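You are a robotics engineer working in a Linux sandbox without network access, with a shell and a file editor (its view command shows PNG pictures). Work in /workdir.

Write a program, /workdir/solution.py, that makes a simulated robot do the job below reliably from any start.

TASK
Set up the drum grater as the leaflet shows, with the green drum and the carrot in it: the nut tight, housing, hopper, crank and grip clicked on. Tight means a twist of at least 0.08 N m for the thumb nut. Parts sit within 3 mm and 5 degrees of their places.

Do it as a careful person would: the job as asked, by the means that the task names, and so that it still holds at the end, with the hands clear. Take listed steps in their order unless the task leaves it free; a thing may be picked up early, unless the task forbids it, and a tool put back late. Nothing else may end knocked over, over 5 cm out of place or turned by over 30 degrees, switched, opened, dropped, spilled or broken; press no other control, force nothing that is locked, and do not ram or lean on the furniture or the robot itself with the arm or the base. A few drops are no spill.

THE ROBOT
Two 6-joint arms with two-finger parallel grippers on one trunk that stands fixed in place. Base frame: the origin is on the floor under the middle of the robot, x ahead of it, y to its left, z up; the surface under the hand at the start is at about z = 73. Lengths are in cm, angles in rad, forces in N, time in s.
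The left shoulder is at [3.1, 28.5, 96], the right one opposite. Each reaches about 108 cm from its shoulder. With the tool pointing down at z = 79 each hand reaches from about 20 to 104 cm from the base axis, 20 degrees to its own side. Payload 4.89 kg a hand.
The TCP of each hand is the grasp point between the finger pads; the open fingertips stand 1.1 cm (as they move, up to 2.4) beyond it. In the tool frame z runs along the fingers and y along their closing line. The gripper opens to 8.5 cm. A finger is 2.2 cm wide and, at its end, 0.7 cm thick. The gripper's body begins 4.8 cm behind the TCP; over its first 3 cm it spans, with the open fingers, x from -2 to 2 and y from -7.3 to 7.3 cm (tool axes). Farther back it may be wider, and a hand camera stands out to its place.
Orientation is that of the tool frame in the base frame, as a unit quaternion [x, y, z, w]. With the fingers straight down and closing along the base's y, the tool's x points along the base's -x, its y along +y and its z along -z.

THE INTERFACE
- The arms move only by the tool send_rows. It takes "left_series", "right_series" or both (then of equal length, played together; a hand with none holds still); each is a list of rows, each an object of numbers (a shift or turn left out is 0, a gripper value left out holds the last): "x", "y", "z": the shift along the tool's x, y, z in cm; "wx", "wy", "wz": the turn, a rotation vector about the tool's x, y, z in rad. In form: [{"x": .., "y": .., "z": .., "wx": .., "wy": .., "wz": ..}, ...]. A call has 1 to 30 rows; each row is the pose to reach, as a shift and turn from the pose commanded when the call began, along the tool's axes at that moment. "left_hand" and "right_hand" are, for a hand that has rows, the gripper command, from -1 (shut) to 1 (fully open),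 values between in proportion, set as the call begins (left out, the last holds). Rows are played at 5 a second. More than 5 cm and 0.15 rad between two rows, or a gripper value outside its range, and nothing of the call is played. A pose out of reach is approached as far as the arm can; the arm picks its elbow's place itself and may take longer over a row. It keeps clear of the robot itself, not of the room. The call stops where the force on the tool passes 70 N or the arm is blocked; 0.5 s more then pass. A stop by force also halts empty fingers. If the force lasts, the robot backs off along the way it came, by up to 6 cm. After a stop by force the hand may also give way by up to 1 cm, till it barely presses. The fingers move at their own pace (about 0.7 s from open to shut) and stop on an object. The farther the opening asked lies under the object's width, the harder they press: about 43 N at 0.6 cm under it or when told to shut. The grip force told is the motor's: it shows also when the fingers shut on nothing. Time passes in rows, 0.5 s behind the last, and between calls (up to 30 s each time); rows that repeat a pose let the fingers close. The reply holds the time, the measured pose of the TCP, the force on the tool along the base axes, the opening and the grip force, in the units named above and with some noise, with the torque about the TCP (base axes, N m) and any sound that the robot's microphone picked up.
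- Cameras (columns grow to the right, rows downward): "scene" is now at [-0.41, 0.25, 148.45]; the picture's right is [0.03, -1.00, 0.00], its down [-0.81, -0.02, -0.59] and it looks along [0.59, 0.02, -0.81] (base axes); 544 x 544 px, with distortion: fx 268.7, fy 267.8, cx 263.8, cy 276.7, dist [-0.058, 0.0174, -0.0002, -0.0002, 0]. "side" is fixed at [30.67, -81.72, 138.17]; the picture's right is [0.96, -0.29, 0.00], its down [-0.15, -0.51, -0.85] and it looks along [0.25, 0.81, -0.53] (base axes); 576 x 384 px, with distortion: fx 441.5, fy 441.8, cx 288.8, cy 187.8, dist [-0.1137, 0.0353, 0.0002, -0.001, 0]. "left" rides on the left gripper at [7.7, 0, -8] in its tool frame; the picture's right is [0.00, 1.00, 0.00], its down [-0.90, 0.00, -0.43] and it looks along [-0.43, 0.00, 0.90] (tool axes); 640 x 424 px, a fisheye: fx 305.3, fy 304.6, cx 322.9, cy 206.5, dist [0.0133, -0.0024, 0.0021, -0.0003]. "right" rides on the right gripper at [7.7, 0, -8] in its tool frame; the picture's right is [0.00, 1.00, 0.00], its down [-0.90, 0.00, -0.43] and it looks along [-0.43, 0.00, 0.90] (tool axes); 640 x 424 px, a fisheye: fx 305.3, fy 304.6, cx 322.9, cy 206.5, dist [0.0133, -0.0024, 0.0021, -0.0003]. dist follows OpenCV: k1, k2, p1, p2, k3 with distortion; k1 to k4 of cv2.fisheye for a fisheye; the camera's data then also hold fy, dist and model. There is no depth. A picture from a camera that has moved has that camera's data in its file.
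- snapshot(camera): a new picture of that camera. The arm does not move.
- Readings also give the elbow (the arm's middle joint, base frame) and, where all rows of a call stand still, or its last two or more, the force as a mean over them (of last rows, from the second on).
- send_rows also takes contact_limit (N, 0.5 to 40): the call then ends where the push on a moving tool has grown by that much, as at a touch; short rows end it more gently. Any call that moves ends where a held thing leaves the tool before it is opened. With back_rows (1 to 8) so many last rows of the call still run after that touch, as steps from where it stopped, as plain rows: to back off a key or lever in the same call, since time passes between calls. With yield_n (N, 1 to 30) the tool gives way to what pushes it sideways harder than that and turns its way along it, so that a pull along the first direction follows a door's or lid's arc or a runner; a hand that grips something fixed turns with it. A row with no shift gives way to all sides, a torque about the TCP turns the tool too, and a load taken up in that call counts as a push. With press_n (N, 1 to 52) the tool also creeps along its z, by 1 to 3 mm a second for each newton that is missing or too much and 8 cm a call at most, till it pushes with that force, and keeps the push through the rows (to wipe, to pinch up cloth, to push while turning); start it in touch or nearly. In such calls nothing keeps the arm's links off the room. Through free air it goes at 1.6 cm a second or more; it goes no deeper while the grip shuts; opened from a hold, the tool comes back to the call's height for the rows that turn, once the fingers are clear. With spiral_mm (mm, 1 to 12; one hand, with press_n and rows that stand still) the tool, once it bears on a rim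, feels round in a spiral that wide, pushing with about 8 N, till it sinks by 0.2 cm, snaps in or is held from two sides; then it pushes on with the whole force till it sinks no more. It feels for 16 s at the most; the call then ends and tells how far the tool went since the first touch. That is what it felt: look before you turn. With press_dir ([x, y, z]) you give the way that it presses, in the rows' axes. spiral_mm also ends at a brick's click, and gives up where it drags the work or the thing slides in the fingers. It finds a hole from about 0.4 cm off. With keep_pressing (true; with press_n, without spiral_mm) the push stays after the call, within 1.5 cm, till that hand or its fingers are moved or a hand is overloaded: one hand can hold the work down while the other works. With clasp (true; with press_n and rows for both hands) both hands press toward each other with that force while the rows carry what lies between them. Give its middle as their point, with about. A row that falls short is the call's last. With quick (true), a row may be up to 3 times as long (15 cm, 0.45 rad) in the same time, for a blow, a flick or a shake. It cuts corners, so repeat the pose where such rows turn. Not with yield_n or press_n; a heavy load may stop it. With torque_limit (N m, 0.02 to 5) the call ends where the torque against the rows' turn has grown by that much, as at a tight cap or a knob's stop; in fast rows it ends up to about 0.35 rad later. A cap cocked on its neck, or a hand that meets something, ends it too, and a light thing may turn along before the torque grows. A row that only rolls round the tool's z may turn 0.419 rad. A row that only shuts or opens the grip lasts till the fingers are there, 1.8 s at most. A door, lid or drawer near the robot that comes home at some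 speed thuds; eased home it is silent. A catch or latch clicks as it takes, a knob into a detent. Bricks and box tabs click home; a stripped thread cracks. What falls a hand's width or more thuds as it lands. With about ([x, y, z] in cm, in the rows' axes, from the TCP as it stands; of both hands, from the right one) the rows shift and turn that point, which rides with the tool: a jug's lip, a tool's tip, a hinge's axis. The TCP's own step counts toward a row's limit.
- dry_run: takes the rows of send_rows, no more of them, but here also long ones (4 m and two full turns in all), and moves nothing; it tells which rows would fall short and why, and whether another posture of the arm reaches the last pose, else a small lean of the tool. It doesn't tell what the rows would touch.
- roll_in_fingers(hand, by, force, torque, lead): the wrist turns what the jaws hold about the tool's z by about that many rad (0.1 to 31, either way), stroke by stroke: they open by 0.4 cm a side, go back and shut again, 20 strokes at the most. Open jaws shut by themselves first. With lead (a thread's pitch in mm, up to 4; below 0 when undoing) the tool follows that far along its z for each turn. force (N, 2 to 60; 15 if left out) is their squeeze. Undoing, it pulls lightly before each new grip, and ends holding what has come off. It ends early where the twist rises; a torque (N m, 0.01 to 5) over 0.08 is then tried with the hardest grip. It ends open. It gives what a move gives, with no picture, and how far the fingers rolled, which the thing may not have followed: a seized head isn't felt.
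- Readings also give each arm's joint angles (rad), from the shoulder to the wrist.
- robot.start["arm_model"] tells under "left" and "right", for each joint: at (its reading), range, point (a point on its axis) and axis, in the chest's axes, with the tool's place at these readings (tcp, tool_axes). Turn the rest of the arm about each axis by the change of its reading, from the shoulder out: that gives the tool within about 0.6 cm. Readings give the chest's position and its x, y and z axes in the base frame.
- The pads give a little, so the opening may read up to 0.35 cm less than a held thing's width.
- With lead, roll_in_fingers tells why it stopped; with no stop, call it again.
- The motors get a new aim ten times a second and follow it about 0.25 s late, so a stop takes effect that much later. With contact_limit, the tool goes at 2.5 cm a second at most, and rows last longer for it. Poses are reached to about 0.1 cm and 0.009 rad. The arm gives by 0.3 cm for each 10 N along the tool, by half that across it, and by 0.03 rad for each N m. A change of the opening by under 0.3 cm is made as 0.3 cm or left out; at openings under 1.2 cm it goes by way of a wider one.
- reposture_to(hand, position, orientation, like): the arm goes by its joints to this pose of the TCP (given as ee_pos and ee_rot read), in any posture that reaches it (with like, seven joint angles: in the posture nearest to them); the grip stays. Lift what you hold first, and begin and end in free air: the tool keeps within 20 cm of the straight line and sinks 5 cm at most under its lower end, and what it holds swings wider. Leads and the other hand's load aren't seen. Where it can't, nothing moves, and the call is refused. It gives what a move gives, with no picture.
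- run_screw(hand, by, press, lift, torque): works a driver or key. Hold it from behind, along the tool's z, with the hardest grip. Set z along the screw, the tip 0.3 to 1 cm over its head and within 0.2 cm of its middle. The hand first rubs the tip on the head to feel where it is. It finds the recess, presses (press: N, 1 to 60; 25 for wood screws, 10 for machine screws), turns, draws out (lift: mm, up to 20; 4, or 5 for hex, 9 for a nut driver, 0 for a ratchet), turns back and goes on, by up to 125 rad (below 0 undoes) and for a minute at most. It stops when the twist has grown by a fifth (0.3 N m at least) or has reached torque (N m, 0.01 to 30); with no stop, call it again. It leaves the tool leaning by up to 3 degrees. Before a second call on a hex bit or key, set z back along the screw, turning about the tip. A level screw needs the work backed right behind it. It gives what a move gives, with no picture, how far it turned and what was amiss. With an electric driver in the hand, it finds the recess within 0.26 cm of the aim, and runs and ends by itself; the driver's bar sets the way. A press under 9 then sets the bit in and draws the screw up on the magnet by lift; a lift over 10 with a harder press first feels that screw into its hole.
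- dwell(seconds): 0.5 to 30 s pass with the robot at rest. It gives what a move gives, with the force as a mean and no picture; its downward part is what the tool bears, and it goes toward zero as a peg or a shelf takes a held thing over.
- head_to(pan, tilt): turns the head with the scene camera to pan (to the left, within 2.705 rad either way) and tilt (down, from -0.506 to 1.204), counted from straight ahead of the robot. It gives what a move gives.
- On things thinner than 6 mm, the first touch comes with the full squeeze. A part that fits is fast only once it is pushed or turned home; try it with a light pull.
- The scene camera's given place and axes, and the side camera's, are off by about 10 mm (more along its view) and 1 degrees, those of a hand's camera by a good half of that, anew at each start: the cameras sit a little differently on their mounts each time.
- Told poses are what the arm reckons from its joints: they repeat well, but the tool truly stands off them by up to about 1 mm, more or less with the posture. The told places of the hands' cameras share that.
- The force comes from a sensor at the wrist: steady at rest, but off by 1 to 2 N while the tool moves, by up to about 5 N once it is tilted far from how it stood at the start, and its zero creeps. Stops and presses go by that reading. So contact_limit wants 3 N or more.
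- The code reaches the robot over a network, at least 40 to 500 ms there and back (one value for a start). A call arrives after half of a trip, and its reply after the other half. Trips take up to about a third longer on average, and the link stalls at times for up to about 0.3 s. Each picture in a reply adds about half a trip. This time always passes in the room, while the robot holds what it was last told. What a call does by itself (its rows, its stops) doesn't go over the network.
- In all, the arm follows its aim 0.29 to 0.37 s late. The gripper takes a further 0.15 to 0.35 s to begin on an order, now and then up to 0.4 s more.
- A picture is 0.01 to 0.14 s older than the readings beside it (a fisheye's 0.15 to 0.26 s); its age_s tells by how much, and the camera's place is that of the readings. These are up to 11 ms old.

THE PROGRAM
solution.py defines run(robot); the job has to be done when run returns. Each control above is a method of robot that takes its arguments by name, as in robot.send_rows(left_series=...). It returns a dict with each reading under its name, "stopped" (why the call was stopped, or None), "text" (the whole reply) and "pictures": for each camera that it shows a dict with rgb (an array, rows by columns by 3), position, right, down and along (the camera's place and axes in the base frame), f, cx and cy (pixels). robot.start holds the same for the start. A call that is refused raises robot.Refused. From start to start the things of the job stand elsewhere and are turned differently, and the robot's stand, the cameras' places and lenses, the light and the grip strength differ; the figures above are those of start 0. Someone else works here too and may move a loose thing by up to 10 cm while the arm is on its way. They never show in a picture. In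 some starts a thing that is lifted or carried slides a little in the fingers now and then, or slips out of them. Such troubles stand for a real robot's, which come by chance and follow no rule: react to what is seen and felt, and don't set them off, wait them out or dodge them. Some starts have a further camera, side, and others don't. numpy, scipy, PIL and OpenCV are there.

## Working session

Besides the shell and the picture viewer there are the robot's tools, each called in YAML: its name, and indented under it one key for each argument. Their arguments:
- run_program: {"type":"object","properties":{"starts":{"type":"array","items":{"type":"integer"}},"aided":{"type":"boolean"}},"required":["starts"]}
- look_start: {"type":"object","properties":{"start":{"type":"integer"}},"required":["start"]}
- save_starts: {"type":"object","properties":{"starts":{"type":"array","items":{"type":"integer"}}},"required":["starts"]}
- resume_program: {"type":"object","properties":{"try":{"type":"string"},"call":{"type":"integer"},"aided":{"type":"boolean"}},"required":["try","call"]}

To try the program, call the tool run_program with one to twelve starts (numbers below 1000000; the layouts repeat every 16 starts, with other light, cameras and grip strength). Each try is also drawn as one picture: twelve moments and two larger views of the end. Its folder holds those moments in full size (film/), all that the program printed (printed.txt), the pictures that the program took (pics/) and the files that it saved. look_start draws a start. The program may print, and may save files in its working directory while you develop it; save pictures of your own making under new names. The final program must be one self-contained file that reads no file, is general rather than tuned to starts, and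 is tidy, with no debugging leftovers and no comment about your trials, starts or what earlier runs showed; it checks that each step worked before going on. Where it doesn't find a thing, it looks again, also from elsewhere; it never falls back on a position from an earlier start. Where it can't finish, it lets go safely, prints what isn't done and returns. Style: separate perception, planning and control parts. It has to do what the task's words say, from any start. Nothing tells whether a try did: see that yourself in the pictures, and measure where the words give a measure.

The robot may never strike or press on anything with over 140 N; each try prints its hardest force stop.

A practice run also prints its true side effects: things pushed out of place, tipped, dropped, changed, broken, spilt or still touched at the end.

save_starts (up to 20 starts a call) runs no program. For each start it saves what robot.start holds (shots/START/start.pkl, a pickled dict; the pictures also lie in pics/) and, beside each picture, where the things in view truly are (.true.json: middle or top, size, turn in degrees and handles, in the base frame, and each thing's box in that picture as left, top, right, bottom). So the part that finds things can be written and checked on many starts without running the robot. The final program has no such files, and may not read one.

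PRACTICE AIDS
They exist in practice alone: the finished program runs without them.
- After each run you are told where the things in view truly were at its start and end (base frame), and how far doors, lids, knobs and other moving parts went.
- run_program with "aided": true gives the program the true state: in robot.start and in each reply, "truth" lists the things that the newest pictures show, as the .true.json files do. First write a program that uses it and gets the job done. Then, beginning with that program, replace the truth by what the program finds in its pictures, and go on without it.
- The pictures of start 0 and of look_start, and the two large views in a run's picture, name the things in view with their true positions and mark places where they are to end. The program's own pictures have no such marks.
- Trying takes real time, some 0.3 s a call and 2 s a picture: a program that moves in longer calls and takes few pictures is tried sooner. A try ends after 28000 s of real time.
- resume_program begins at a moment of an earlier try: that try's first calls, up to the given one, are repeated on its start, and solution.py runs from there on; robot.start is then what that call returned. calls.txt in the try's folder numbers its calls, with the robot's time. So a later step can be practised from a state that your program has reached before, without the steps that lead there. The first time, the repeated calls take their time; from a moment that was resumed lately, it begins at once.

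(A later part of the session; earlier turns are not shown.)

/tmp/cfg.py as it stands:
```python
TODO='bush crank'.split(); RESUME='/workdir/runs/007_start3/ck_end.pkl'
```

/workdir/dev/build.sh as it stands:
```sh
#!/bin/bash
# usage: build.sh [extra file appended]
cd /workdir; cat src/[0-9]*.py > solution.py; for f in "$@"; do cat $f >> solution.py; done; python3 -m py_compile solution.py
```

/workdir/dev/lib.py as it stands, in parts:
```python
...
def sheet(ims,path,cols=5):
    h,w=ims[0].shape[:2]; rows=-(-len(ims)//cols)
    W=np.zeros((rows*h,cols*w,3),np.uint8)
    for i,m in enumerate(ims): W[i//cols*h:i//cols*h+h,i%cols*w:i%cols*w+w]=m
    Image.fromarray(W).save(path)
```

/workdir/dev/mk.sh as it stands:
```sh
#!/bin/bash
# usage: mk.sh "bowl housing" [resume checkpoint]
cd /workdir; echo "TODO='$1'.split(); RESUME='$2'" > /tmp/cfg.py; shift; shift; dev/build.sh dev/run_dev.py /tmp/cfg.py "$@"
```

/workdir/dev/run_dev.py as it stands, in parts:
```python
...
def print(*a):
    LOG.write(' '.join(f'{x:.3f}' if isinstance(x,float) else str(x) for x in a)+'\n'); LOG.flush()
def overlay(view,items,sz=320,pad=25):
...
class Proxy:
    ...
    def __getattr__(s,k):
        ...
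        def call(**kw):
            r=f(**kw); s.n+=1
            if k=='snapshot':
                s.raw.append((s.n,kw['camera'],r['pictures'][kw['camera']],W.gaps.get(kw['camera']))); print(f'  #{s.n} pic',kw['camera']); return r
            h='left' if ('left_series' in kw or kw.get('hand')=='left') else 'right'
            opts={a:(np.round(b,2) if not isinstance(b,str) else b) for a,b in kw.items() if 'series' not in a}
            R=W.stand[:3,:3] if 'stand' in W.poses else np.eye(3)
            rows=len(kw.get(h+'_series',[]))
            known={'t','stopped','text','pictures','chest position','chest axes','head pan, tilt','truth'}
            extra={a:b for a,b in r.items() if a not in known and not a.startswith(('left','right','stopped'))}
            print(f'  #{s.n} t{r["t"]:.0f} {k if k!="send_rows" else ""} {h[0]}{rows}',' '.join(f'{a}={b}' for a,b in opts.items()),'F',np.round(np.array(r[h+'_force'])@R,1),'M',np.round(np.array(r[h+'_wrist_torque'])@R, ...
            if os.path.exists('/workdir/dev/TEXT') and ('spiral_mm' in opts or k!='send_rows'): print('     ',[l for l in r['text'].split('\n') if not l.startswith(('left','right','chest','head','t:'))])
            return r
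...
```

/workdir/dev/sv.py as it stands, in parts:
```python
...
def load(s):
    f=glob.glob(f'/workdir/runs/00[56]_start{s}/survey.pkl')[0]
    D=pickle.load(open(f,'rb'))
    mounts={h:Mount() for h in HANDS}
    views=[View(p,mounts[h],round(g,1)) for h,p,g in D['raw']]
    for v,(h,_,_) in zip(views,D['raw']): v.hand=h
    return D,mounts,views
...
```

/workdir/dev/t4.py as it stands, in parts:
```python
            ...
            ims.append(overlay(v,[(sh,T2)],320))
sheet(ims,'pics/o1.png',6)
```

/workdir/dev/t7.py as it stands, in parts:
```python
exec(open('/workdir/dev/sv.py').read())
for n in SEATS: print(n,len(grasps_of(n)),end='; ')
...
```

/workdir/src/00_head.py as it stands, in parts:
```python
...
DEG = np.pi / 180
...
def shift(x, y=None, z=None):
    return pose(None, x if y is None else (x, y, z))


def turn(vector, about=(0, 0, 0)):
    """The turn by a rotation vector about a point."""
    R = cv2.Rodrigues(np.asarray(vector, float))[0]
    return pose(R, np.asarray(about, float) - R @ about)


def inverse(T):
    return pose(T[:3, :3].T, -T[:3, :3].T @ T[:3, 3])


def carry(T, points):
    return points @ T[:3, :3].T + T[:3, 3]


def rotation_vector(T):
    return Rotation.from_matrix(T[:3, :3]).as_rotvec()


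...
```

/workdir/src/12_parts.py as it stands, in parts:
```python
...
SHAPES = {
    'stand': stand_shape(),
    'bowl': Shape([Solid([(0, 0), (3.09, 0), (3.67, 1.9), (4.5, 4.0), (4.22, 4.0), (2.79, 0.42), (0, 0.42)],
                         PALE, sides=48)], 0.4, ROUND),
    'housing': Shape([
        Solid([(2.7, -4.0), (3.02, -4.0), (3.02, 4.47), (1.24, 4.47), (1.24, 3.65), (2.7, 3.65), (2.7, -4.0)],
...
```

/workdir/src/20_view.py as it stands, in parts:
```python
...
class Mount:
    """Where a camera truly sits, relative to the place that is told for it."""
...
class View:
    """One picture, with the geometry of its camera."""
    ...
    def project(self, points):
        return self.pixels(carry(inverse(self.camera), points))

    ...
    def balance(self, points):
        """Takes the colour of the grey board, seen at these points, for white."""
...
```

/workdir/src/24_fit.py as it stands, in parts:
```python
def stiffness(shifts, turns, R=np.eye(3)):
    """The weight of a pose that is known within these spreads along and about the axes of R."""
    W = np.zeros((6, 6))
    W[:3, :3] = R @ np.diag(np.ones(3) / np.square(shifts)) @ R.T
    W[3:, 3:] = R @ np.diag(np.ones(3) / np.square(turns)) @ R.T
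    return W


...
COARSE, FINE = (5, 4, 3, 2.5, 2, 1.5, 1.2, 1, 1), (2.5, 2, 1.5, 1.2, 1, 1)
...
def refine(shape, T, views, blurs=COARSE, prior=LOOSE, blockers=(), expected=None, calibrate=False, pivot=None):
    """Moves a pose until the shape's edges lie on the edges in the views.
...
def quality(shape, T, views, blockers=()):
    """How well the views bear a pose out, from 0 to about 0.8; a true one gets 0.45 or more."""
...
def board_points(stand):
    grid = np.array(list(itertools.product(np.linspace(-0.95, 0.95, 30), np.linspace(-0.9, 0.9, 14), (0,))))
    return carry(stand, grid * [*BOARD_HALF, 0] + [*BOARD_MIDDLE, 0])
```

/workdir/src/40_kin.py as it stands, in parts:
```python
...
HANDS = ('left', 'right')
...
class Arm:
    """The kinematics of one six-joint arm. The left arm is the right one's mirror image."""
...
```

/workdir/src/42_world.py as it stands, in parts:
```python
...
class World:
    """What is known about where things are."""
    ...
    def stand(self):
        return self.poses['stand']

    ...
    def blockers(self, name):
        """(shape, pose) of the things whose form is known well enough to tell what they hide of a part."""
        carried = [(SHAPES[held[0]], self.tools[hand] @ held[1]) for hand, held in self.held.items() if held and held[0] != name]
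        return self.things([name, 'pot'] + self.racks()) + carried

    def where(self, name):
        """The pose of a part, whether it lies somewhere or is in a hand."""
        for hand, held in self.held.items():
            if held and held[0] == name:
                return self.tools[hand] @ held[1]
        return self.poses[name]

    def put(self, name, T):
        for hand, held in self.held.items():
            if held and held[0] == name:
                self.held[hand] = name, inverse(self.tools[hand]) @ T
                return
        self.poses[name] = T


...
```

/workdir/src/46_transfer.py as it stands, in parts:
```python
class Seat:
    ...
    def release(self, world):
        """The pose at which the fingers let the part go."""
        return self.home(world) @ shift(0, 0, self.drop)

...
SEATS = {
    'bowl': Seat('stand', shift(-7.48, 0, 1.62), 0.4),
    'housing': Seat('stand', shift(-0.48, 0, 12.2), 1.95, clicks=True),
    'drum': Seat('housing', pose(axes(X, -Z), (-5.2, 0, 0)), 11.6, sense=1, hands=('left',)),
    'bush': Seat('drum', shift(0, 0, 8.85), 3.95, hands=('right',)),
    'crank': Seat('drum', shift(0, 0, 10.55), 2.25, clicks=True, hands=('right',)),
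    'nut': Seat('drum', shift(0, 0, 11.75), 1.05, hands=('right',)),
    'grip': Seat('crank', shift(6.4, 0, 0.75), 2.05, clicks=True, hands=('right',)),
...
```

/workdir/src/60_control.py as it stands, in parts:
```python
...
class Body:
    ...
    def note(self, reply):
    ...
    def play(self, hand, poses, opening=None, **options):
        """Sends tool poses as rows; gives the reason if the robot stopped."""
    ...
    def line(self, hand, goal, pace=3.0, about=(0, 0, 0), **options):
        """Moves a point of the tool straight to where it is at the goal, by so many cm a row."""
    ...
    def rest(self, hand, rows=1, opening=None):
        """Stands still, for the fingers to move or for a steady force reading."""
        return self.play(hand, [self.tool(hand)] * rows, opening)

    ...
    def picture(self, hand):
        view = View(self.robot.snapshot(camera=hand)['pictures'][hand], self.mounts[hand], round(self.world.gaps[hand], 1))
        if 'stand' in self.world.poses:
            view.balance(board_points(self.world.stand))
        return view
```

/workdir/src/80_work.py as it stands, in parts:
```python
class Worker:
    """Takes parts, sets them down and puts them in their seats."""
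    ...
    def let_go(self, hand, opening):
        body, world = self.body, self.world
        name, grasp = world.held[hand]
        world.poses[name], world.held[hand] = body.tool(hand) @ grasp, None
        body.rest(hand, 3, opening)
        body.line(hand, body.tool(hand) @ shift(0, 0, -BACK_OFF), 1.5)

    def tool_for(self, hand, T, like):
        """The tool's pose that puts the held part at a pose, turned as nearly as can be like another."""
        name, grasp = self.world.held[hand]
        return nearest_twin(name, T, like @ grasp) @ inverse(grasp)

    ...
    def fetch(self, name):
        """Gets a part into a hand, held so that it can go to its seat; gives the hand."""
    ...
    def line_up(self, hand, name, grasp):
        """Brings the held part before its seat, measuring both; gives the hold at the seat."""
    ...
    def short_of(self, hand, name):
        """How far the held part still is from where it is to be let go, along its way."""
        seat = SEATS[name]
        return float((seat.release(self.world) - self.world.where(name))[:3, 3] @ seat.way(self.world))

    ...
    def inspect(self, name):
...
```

View /workdir/runs/008_start3/ov0.png

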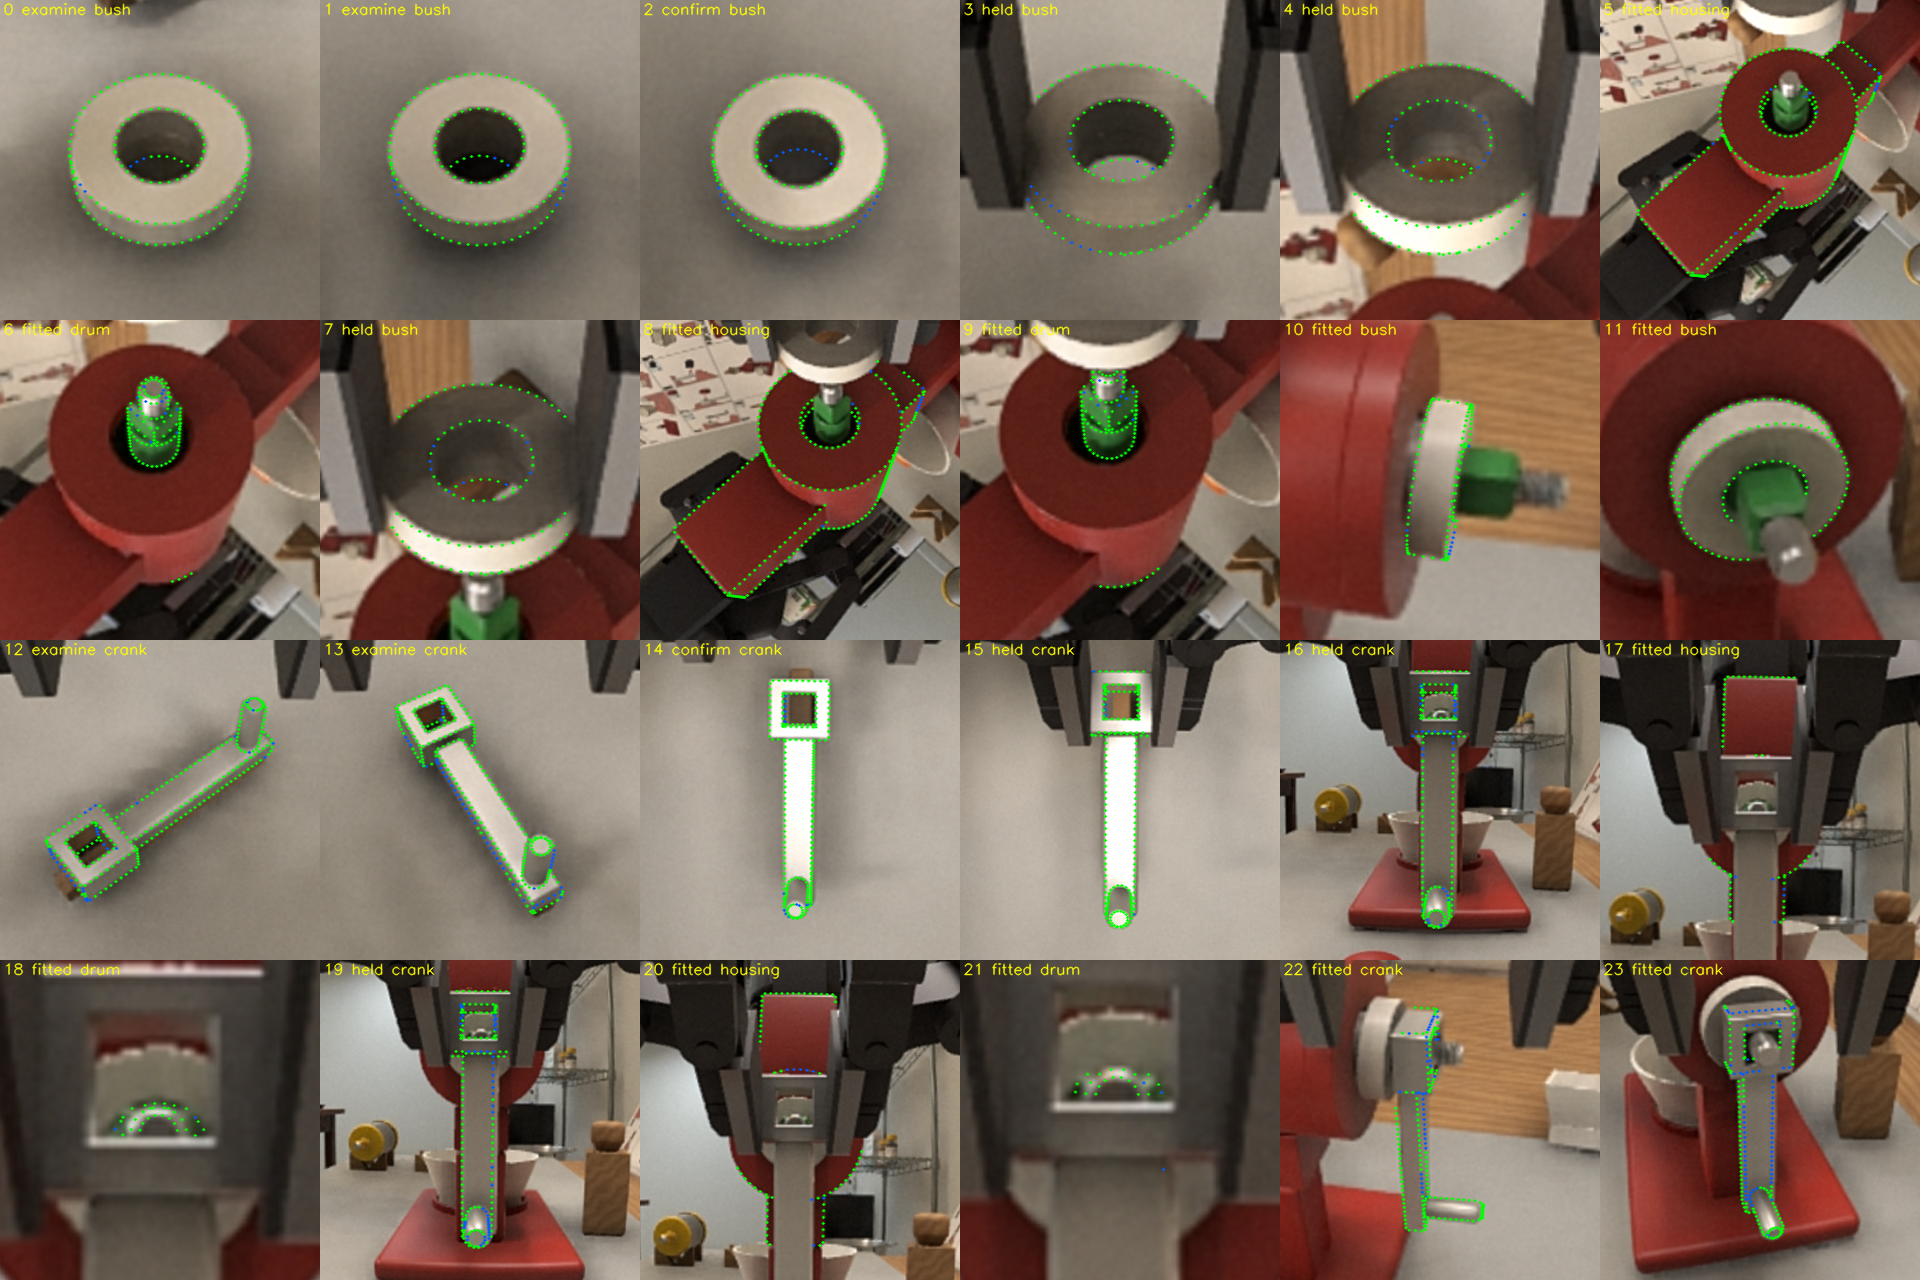

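```bash
cd /workdir && cat >> dev/sv.py <<'E'
def loadrun(run,ck='end'):
    R=pickle.load(open(f'/workdir/runs/{run}/raw.pkl','rb')); D=pickle.load(open(f'/workdir/runs/{run}/ck_{ck}.pkl','rb'))
    w=World.__new__(World); w.__dict__.update(D['world']); arms={}
    for h,d in w.arms.items(): arms[h]=Arm.__new__(Arm); arms[h].__dict__.update(d)
    w.arms=arms; mounts={h:Mount() for h in HANDS}
    for h in HANDS: mounts[h].error=R['mounts'][h]
    V={}
    for n,h,p,g in R['raw']:
        V[n]=View(p,mounts[h],round(g,1)); V[n].balance(board_points(w.stand))
    return w,V
def rel(A,B):
    D=inverse(A)@B; return D[:3,3], (rotation_vector(D)/DEG).round(1)
E
cat > dev/t9.py <<'E'
exec(open('/workdir/dev/sv.py').read())
w,V=loadrun('008_start3'); vs=[V[168],V[170]]
old=w.stand.copy()
for n in ('stand','housing','drum','bush','crank'):
    T=refine(SHAPES[n],shift(-0.4*old[:3,0]*(n!='crank'))@w.where(n) if n!='drum' else w.where(n),vs,COARSE,stiffness(1,0.03),w.blockers(n)); w.put(n,T)
    print(n,round(quality(SHAPES[n],T,vs,w.blockers(n)),2),carry(inverse(old),T[:3,3]),carry(inverse(w.where('housing')),T[:3,3]),rotation_vector(inverse(old)@T)/DEG)
c=carry(w.where('drum'),Z*10.5)
ims=[overlay(v,[(SHAPES[n],w.where(n)) for n in ns],640,centre=v.project(c),half=60) for ns in (('bush','crank'),) for v in vs]
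ims+=[cv2.resize(V[k].rgb[int(y)-60:int(y)+60,int(x)-60:int(x)+60][::-1,::-1],(640,640),interpolation=cv2.INTER_CUBIC) for k in (168,170,141) for x,y in [V[k].project(c)]]
sheet(ims,'pics/o1.png',3)
E
export OPENBLAS_NUM_THREADS=1; python3 dev/t9.py
```

```text
stand 0.69 [-0.412  0.038  0.018] [  0.042  -0.009 -12.18 ] [ 0.185 -0.206 -0.082]
housing 0.72 [-0.855  0.031 12.211] [0. 0. 0.] [ 0.329  0.157 -0.334]
drum 0.14 [-6.095  0.032 12.111] [-5.239 -0.03  -0.114] [-127.421    0.696 -126.459]
bush 0.86 [ 3.017 -0.004 12.144] [ 3.873 -0.012 -0.056] [-38.911  87.753 -35.464]
crank 0.64 [ 4.75  -0.028 12.082] [ 5.606 -0.027 -0.114] [-0.648 89.256  0.71 ]
```

View /workdir/pics/o1.png

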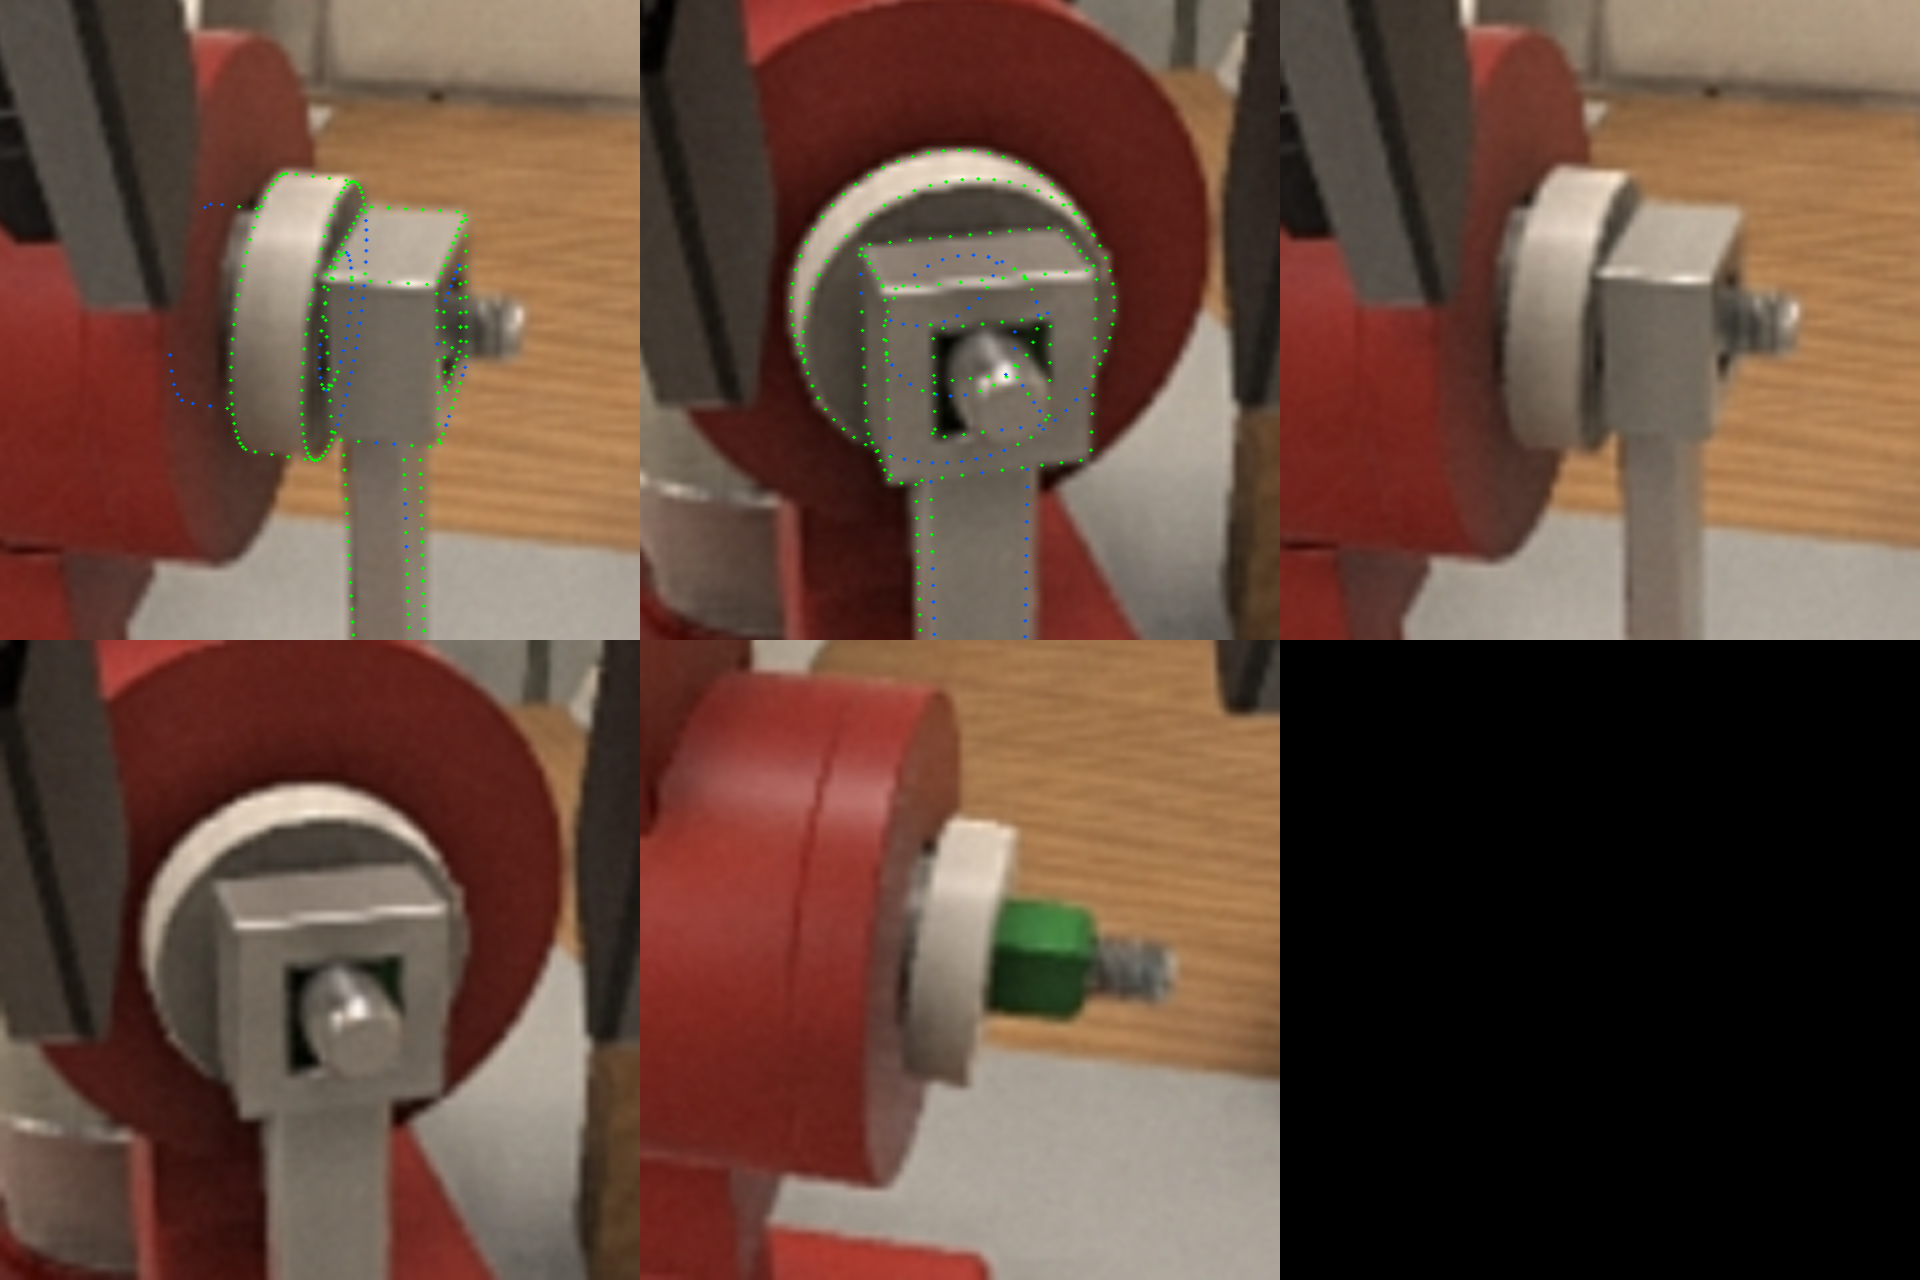

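```bash
cd /workdir
tail -3 runs/008_start3/calls.txt; head -2 runs/008_start3/calls.txt
python3 - <<'E'
p='src/46_transfer.py'; s=open(p).read()
s=s.replace("shift(0, 0, 10.55), 2.25","shift(0, 0, 10.8), 2.0").replace("shift(0, 0, 11.75), 1.05","shift(0, 0, 12.0), 0.8")
open(p,'w').write(s)
p='dev/run_dev.py'; s=open(p).read()
s=s.replace("'gap',r[h+'_finger_gap'],","'gap',r[h+'_finger_gap'],'P',carry(inverse(W.stand),np.array(r[h+'_ee_pos'])).round(2) if len(opts) and 'stand' in W.poses else '',('LF %s %s'%(np.round(np.array(r['left_force'])@R,1),np.round(np.array(r['left_wrist_torque'])@R,2))) if h=='right' and W.held['left'] and len(opts) else '',")
open(p,'w').write(s)
E
cat > /tmp/x.py <<'E'
def fit(self,name):
    body,world=self.body,self.world
    for n in ('stand','housing','bowl','bush'): world.poses[n]=shift(-0.42*world.stand[:3,0])@world.poses[n]
    world.put('drum',shift(-0.42*world.stand[:3,0])@world.where('drum'))
    hand,grasp=self.fetch(name)
    hold=self.line_up(hand,name,grasp); seat=SEATS[name]
    way, tool = seat.way(world), self.tool_for(hand, seat.release(world), hold.tool)
    body.line(hand, shift(-way * (seat.lead + 0.3)) @ tool, 1.0)
    body.rest(hand, 2)
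    stopped = body.line(hand, tool, 0.06, contact_limit=4)
    print('short',self.short_of(hand,name),'roll',world.joints[hand][5])
    body.picture(hand)
    for k in range(3):
        T=body.tool(hand)
        body.play(hand,[T@turn(Z*a) for a in np.arange(1,5)*0.15],press_n=5)
        print('short',self.short_of(hand,name),'roll',world.joints[hand][5])
    for k in range(3):
        body.note(body.robot.roll_in_fingers(hand=hand,by=6.0,lead=1.25,force=20,torque=0.15))
        print('short',self.short_of(hand,name),'roll',world.joints[hand][5])
        body.picture(hand)
    self.let_go(hand,hold.opening)
    self.inspect(name)
Worker.fit=fit
E
dev/mk.sh "nut" /workdir/runs/008_start3/ck_end.pkl /tmp/x.py
```

```text
168 349.9 s snapshot
169 353.8 s send_rows
170 354.0 s snapshot
1 3.4 s send_rows
2 5.0 s send_rows
```

```bash
cd /workdir; wc -l src/*.py; cat /tmp/x.py; ls runs
```

```text
   79 src/00_head.py
  141 src/10_solid.py
  121 src/12_parts.py
  171 src/20_view.py
  216 src/24_fit.py
   72 src/40_kin.py
  242 src/42_world.py
   71 src/44_grasp.py
  177 src/46_transfer.py
   77 src/50_find.py
   98 src/60_control.py
  159 src/70_survey.py
  164 src/80_work.py
 1788 total
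def fit(self,name):
    body,world=self.body,self.world
    for n in ('stand','housing','bowl','bush'): world.poses[n]=shift(-0.42*world.stand[:3,0])@world.poses[n]
    world.put('drum',shift(-0.42*world.stand[:3,0])@world.where('drum'))
    hand,grasp=self.fetch(name)
    hold=self.line_up(hand,name,grasp); seat=SEATS[name]
    way, tool = seat.way(world), self.tool_for(hand, seat.release(world), hold.tool)
    body.line(hand, shift(-way * (seat.lead + 0.3)) @ tool, 1.0)
    body.rest(hand, 2)
    stopped = body.line(hand, tool, 0.06, contact_limit=4)
    print('short',self.short_of(hand,name),'roll',world.joints[hand][5])
    body.picture(hand)
    for k in range(3):
        T=body.tool(hand)
        body.play(hand,[T@turn(Z*a) for a in np.arange(1,5)*0.15],press_n=5)
        print('short',self.short_of(hand,name),'roll',world.joints[hand][5])
    for k in range(3):
        body.note(body.robot.roll_in_fingers(hand=hand,by=6.0,lead=1.25,force=20,torque=0.15))
        print('short',self.short_of(hand,name),'roll',world.joints[hand][5])
        body.picture(hand)
    self.let_go(hand,hold.opening)
    self.inspect(name)
Worker.fit=fit
002_start1
003_start1
004_start1
005_start0
005_start5
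006_start1
006_start11
006_start12
006_start13
006_start14
006_start15
006_start2
006_start3
006_start4
006_start6
006_start8
007_start1
007_start3
008_start3
```

resume_program:
  try: "008_start3"
  call: 170

```text
start 3: the program ran to its end; ended at 493 s after 35 calls; force stops 0; side effects: gr drum is still touched; picture: runs/009_start3/film.png
truly, at the start (base frame, cm): catch bowl middle [43.8, 6.9, 76.2], turned 33.0 degrees; green grating drum middle [54.9, 24.6, 78.2], turned 113.0 degrees; white bush middle [52.1, -27.2, 75.0], turned -88.0 degrees; carrot piece middle [61.4, 10.2, 76.0], turned -144.0 degrees; wooden pusher middle [70.8, -1.7, 78.4], turned 75.0 degrees; grater housing middle [47.1, -8.0, 77.0], turned 5.0 degrees; grater crank middle [56.9, -33.1, 76.4], turned -90.0 degrees; thumb nut middle [58.6, -18.1, 75.1], turned 31.0 degrees; black crank grip middle [43.1, -23.7, 75.3], turned -158.0 degrees; grater hopper middle [76.3, -19.9, 75.6], turned 82.0 degrees; grater stand middle [61.4, -2.5, 78.6], turned -90.0 degrees; yellow grating drum middle [45.4, 24.6, 78.2], turned 167.0 degrees; grey parts board middle [56.9, -2.0, 74.9], turned -90.0 degrees; grater leaflet middle [94.8, 20.5, 86.3], turned -91.0 degrees; stock pot lid middle [90.4, -55.0, 94.4], turned -78.0 degrees
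truly, at the end (base frame, cm): catch bowl middle [61.4, 0.4, 77.8], turned 5.0 degrees; green grating drum middle [61.4, -7.3, 86.3], turned 140.0 degrees; white bush middle [61.3, -11.8, 86.2], turned -173.0 degrees; carrot piece middle [61.4, 10.2, 76.0], turned -144.0 degrees; wooden pusher middle [70.8, -1.7, 78.4], turned 75.0 degrees; grater housing middle [61.4, -6.8, 88.0], turned -91.0 degrees; grater crank middle [66.8, -13.6, 75.6], turned 171.0 degrees; thumb nut middle [61.3, -14.0, 86.3], turned 179.0 degrees; black crank grip middle [43.1, -23.7, 75.3], turned -158.0 degrees; grater hopper middle [76.4, -20.0, 75.6], turned 84.0 degrees; grater stand middle [61.4, -2.5, 78.6], turned -90.0 degrees; grey parts board middle [56.9, -2.0, 74.9], turned -90.0 degrees; yellow grating drum middle [45.4, 24.6, 78.2], turned 168.0 degrees; grater leaflet middle [94.8, 20.5, 86.3], turned -91.0 degrees
real 232 cpu 6
```

```bash
cd /workdir; cat runs/009_start3/log.txt | cut -c1-420; cat runs/009_start3/printed.txt | cut -c1-300 | head -50; ls runs/009_start3 runs/009_start3/pics
```

```text
== nut after call 170
  #171 t358  r19  F [-0.6 -0.3  1.5] M [-0.01 -0.11 -0.03] gap 3.560 P    
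  #172 pic right
  #173 t364  r19  F [ 0.2 -0.1 -0.2] M [ 0.05  0.02 -0.01] gap 3.600 P    
  #174 pic right
 examine nut im0 q 0.830 moved [-0.036 -0.023  0.077] [ 0.2 -0.5 -0. ] at [11.52 -2.75  0.02]
  #175 t366  r4 right_hand=0.19 F [-0.1 -0.1 -0.4] M [ 0.01 -0.02 -0.03] gap 5.080 P [11.58 -2.73  7.83] LF [ 0.2 -0.1 -0.4] [0.05 0.08 0.02]  
  #176 pic right
 confirm nut im2 q 0.800 moved [-0.003  0.008 -0.005] [ 0. -0. -0.] at [11.52 -2.74  0.02]
  #177 t367  r2  F [ 0.  -0.   0.6] M [0.01 0.01 0.  ] gap 5.080 P    
  #178 t370  r10 contact_limit=8 F [0.3 0.4 0.4] M [-0.07  0.04 -0.01] gap 5.080 P [11.58 -2.68  2.87] LF [-0.2 -0.4 -0.2] [0.09 0.02 0.01]  
  #179 t372  r3 right_hand=-1.0 F [-0.1  0.2  0.4] M [-0.05 -0.03 -0.02] gap 2.760 P [11.58 -2.68  2.87] LF [-0.  -0.3 -0.8] [0.07 0.05 0.02]  
  #180 t374  r4  F [0.5 0.2 0.3] M [-0.01  0.09 -0.02] gap 2.760 P    
  #181 pic right
 held nut im3 q 0.690 moved [0.014 0.059 0.023] [ 0.3 -0.  -0. ] at [11.53 -2.72  3.98]
  #182 t379  r23  F [-3.2 -2.3  1.3] M [ 0.14 -0.24 -0.25] gap 2.720 P    
  #183 pic right
 held nut im4 q 0.450 moved [ 0.015  0.004 -0.035] [ 0.  -0.1  0.2] at [11.98 -0.08 12.07]
 fitted housing im5 q 0.690 moved [ 0.141  0.048 -0.047] [-0.1 -0.   0.1] at [-0.27  0.05 12.15]
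 fitted drum im6 q 0.260 moved [ 0.372  0.074 -0.044] [-0.8 -0.   0.1] at [-5.47  0.09 12.08]
  #184 t381  r3  F [-2.5 -2.3  1.2] M [ 0.13 -0.21 -0.26] gap 2.720 P    
  #185 pic right
 held nut im7 q 0.710 moved [ 0.014 -0.018 -0.05 ] [-0.  -0.2  0.4] at [ 9.36  0.08 11.94]
 fitted housing im8 q 0.770 moved [ 0.131 -0.03  -0.019] [-0. -0.  0.] at [-0.14  0.02 12.13]
 fitted drum im9 q 0.270 moved [ 0.151 -0.002  0.006] [-1.5  0.  -0. ] at [-5.34  0.09 12.09]
  #186 t383  r3  F [-2.8 -2.5  1.8] M [ 0.13 -0.3  -0.28] gap 2.720 P    
  #187 t384  r2  F [-2.8 -2.4  1.4] M [ 0.14 -0.25 -0.28] gap 2.720 P    
  #188 t388  r20 contact_limit=4 F [-2.  -2.5  2. ] M [ 0.13 -0.32 -0.28] gap 2.720 P [10.03  0.   12.1 ] LF [-0.8 -0.2  0.2] [0.03 0.03 0.01] stopped in row 13 (right hand): TOUCH 
short 0.614 roll -1.412
  #189 pic right
  #190 t389  r4 press_n=5 F [ 5.3 -3.8  1.1] M [ 0.16 -0.24 -0.21] gap 2.720 P [ 9.73 -0.03 12.08] LF [-6.8  1.2  0.4] [0.05 0.07 0.22]  
short 0.594 roll -0.796
  #191 t391  r4 press_n=5 F [ 5.1 -4.6  1.5] M [ 0.15 -0.31 -0.23] gap 2.720 P [ 9.58 -0.02 12.15] LF [-6.9  1.6  1.1] [-0.05  0.04  0.2 ]  
short 0.424 roll -0.182
  #192 t393  r4 press_n=5 F [ 3.8 -4.4  1.2] M [ 0.16 -0.43 -0.41] gap 2.760 P [ 9.58  0.02 12.16] LF [-6.4  1.   1.4] [-0.02  0.08  0.29]  
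short 0.404 roll 0.405
  #193 t424 roll_in_fingers r0 hand=right by=6.0 lead=1.25 force=20 torque=0.15 F [-2.8 -2.3  1.6] M [ 0.14 -0.26 -0.27] gap 4.120 P [ 9.5  -0.05 12.11] LF [-0.   0.3  0.6] [0.05 0.06 0.03]  {'fingers rolled': 6.004, 'strokes': 4}
      ['fingers rolled: 6.004', 'strokes: 4']
short 0.105 roll 0.103
  #194 pic right
  #195 t455 roll_in_fingers r0 hand=right by=6.0 lead=1.25 force=20 torque=0.15 F [-2.6 -2.2  1.5] M [ 0.14 -0.23 -0.24] gap 4.120 P [ 9.44 -0.07 12.12] LF [-0.   0.6  1. ] [0.03 0.04 0.02]  {'fingers rolled': 6.004, 'strokes': 4}
      ['fingers rolled: 6.004', 'strokes: 4']
short 0.044 roll -0.218
  #196 pic right
  #197 t476 roll_in_fingers r0 hand=right by=6.0 lead=1.25 force=20 torque=0.15 F [-3.1 -2.2  1.7] M [ 0.13 -0.25 -0.25] gap 4.120 P [ 9.28 -0.05 12.09] LF [-0.3  0.7  1.5] [-0.02 -0.07  0.03]  {'fingers rolled': 6.004, 'strokes': 3}
      ['fingers rolled: 6.004', 'strokes: 3']
short -0.112 roll 2.653
  #198 pic right
  #199 t478  r3 right_hand=0.04 F [-3.2 -2.4  1.7] M [ 0.12 -0.24 -0.27] gap 4.400 P [ 9.28 -0.05 12.09] LF [-0.2  0.5  1.1] [-0.02 -0.07  0.03]  
  #200 t479  r5  F [-3.2 -2.2  1.8] M [ 0.14 -0.28 -0.25] gap 4.400 P    
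  #201 t487  r30  F [ 0.4  0.  -0.3] M [ 0.02  0.07 -0.01] gap 4.400 P    
  #202 t490  r12  F [-0.5 -0.   2.3] M [-0.12 -0.11 -0.03] gap 4.400 P    
  #203 pic right
  #204 t493  r11  F [-0.3  0.2  0.6] M [ 0.01 -0.1   0.02] gap 4.400 P    
  #205 pic right
 fitted nut im10 q 0.750 moved [ 0.129 -0.104 -0.146] [-0.  -1.2 -0.1] at [ 6.61 -0.04 12.09]
nut inspected 0.748 [ 0.019 -0.106  0.027] [ 1.561  0.352 -0.   ]
== end after call 205
real 232 cpu 6
runs/009_start3:
calls.txt
ck_end.pkl
ck_nut.pkl
film
film.png
log.txt
ov0.png
pics
printed.txt
raw.pkl
solution.py

runs/009_start3/pics:
205_right.json
205_right.png
207_right.json
207_right.png
209_right.json
209_right.png
212_right.json
212_right.png
217_right.json
217_right.png
219_right.json
219_right.png
221_right.json
221_right.png
226_right.json
226_right.png
232_right.json
232_right.png
235_right.json
235_right.png
237_right.json
237_right.png
243_right.json
243_right.png
245_right.json
245_right.png
```

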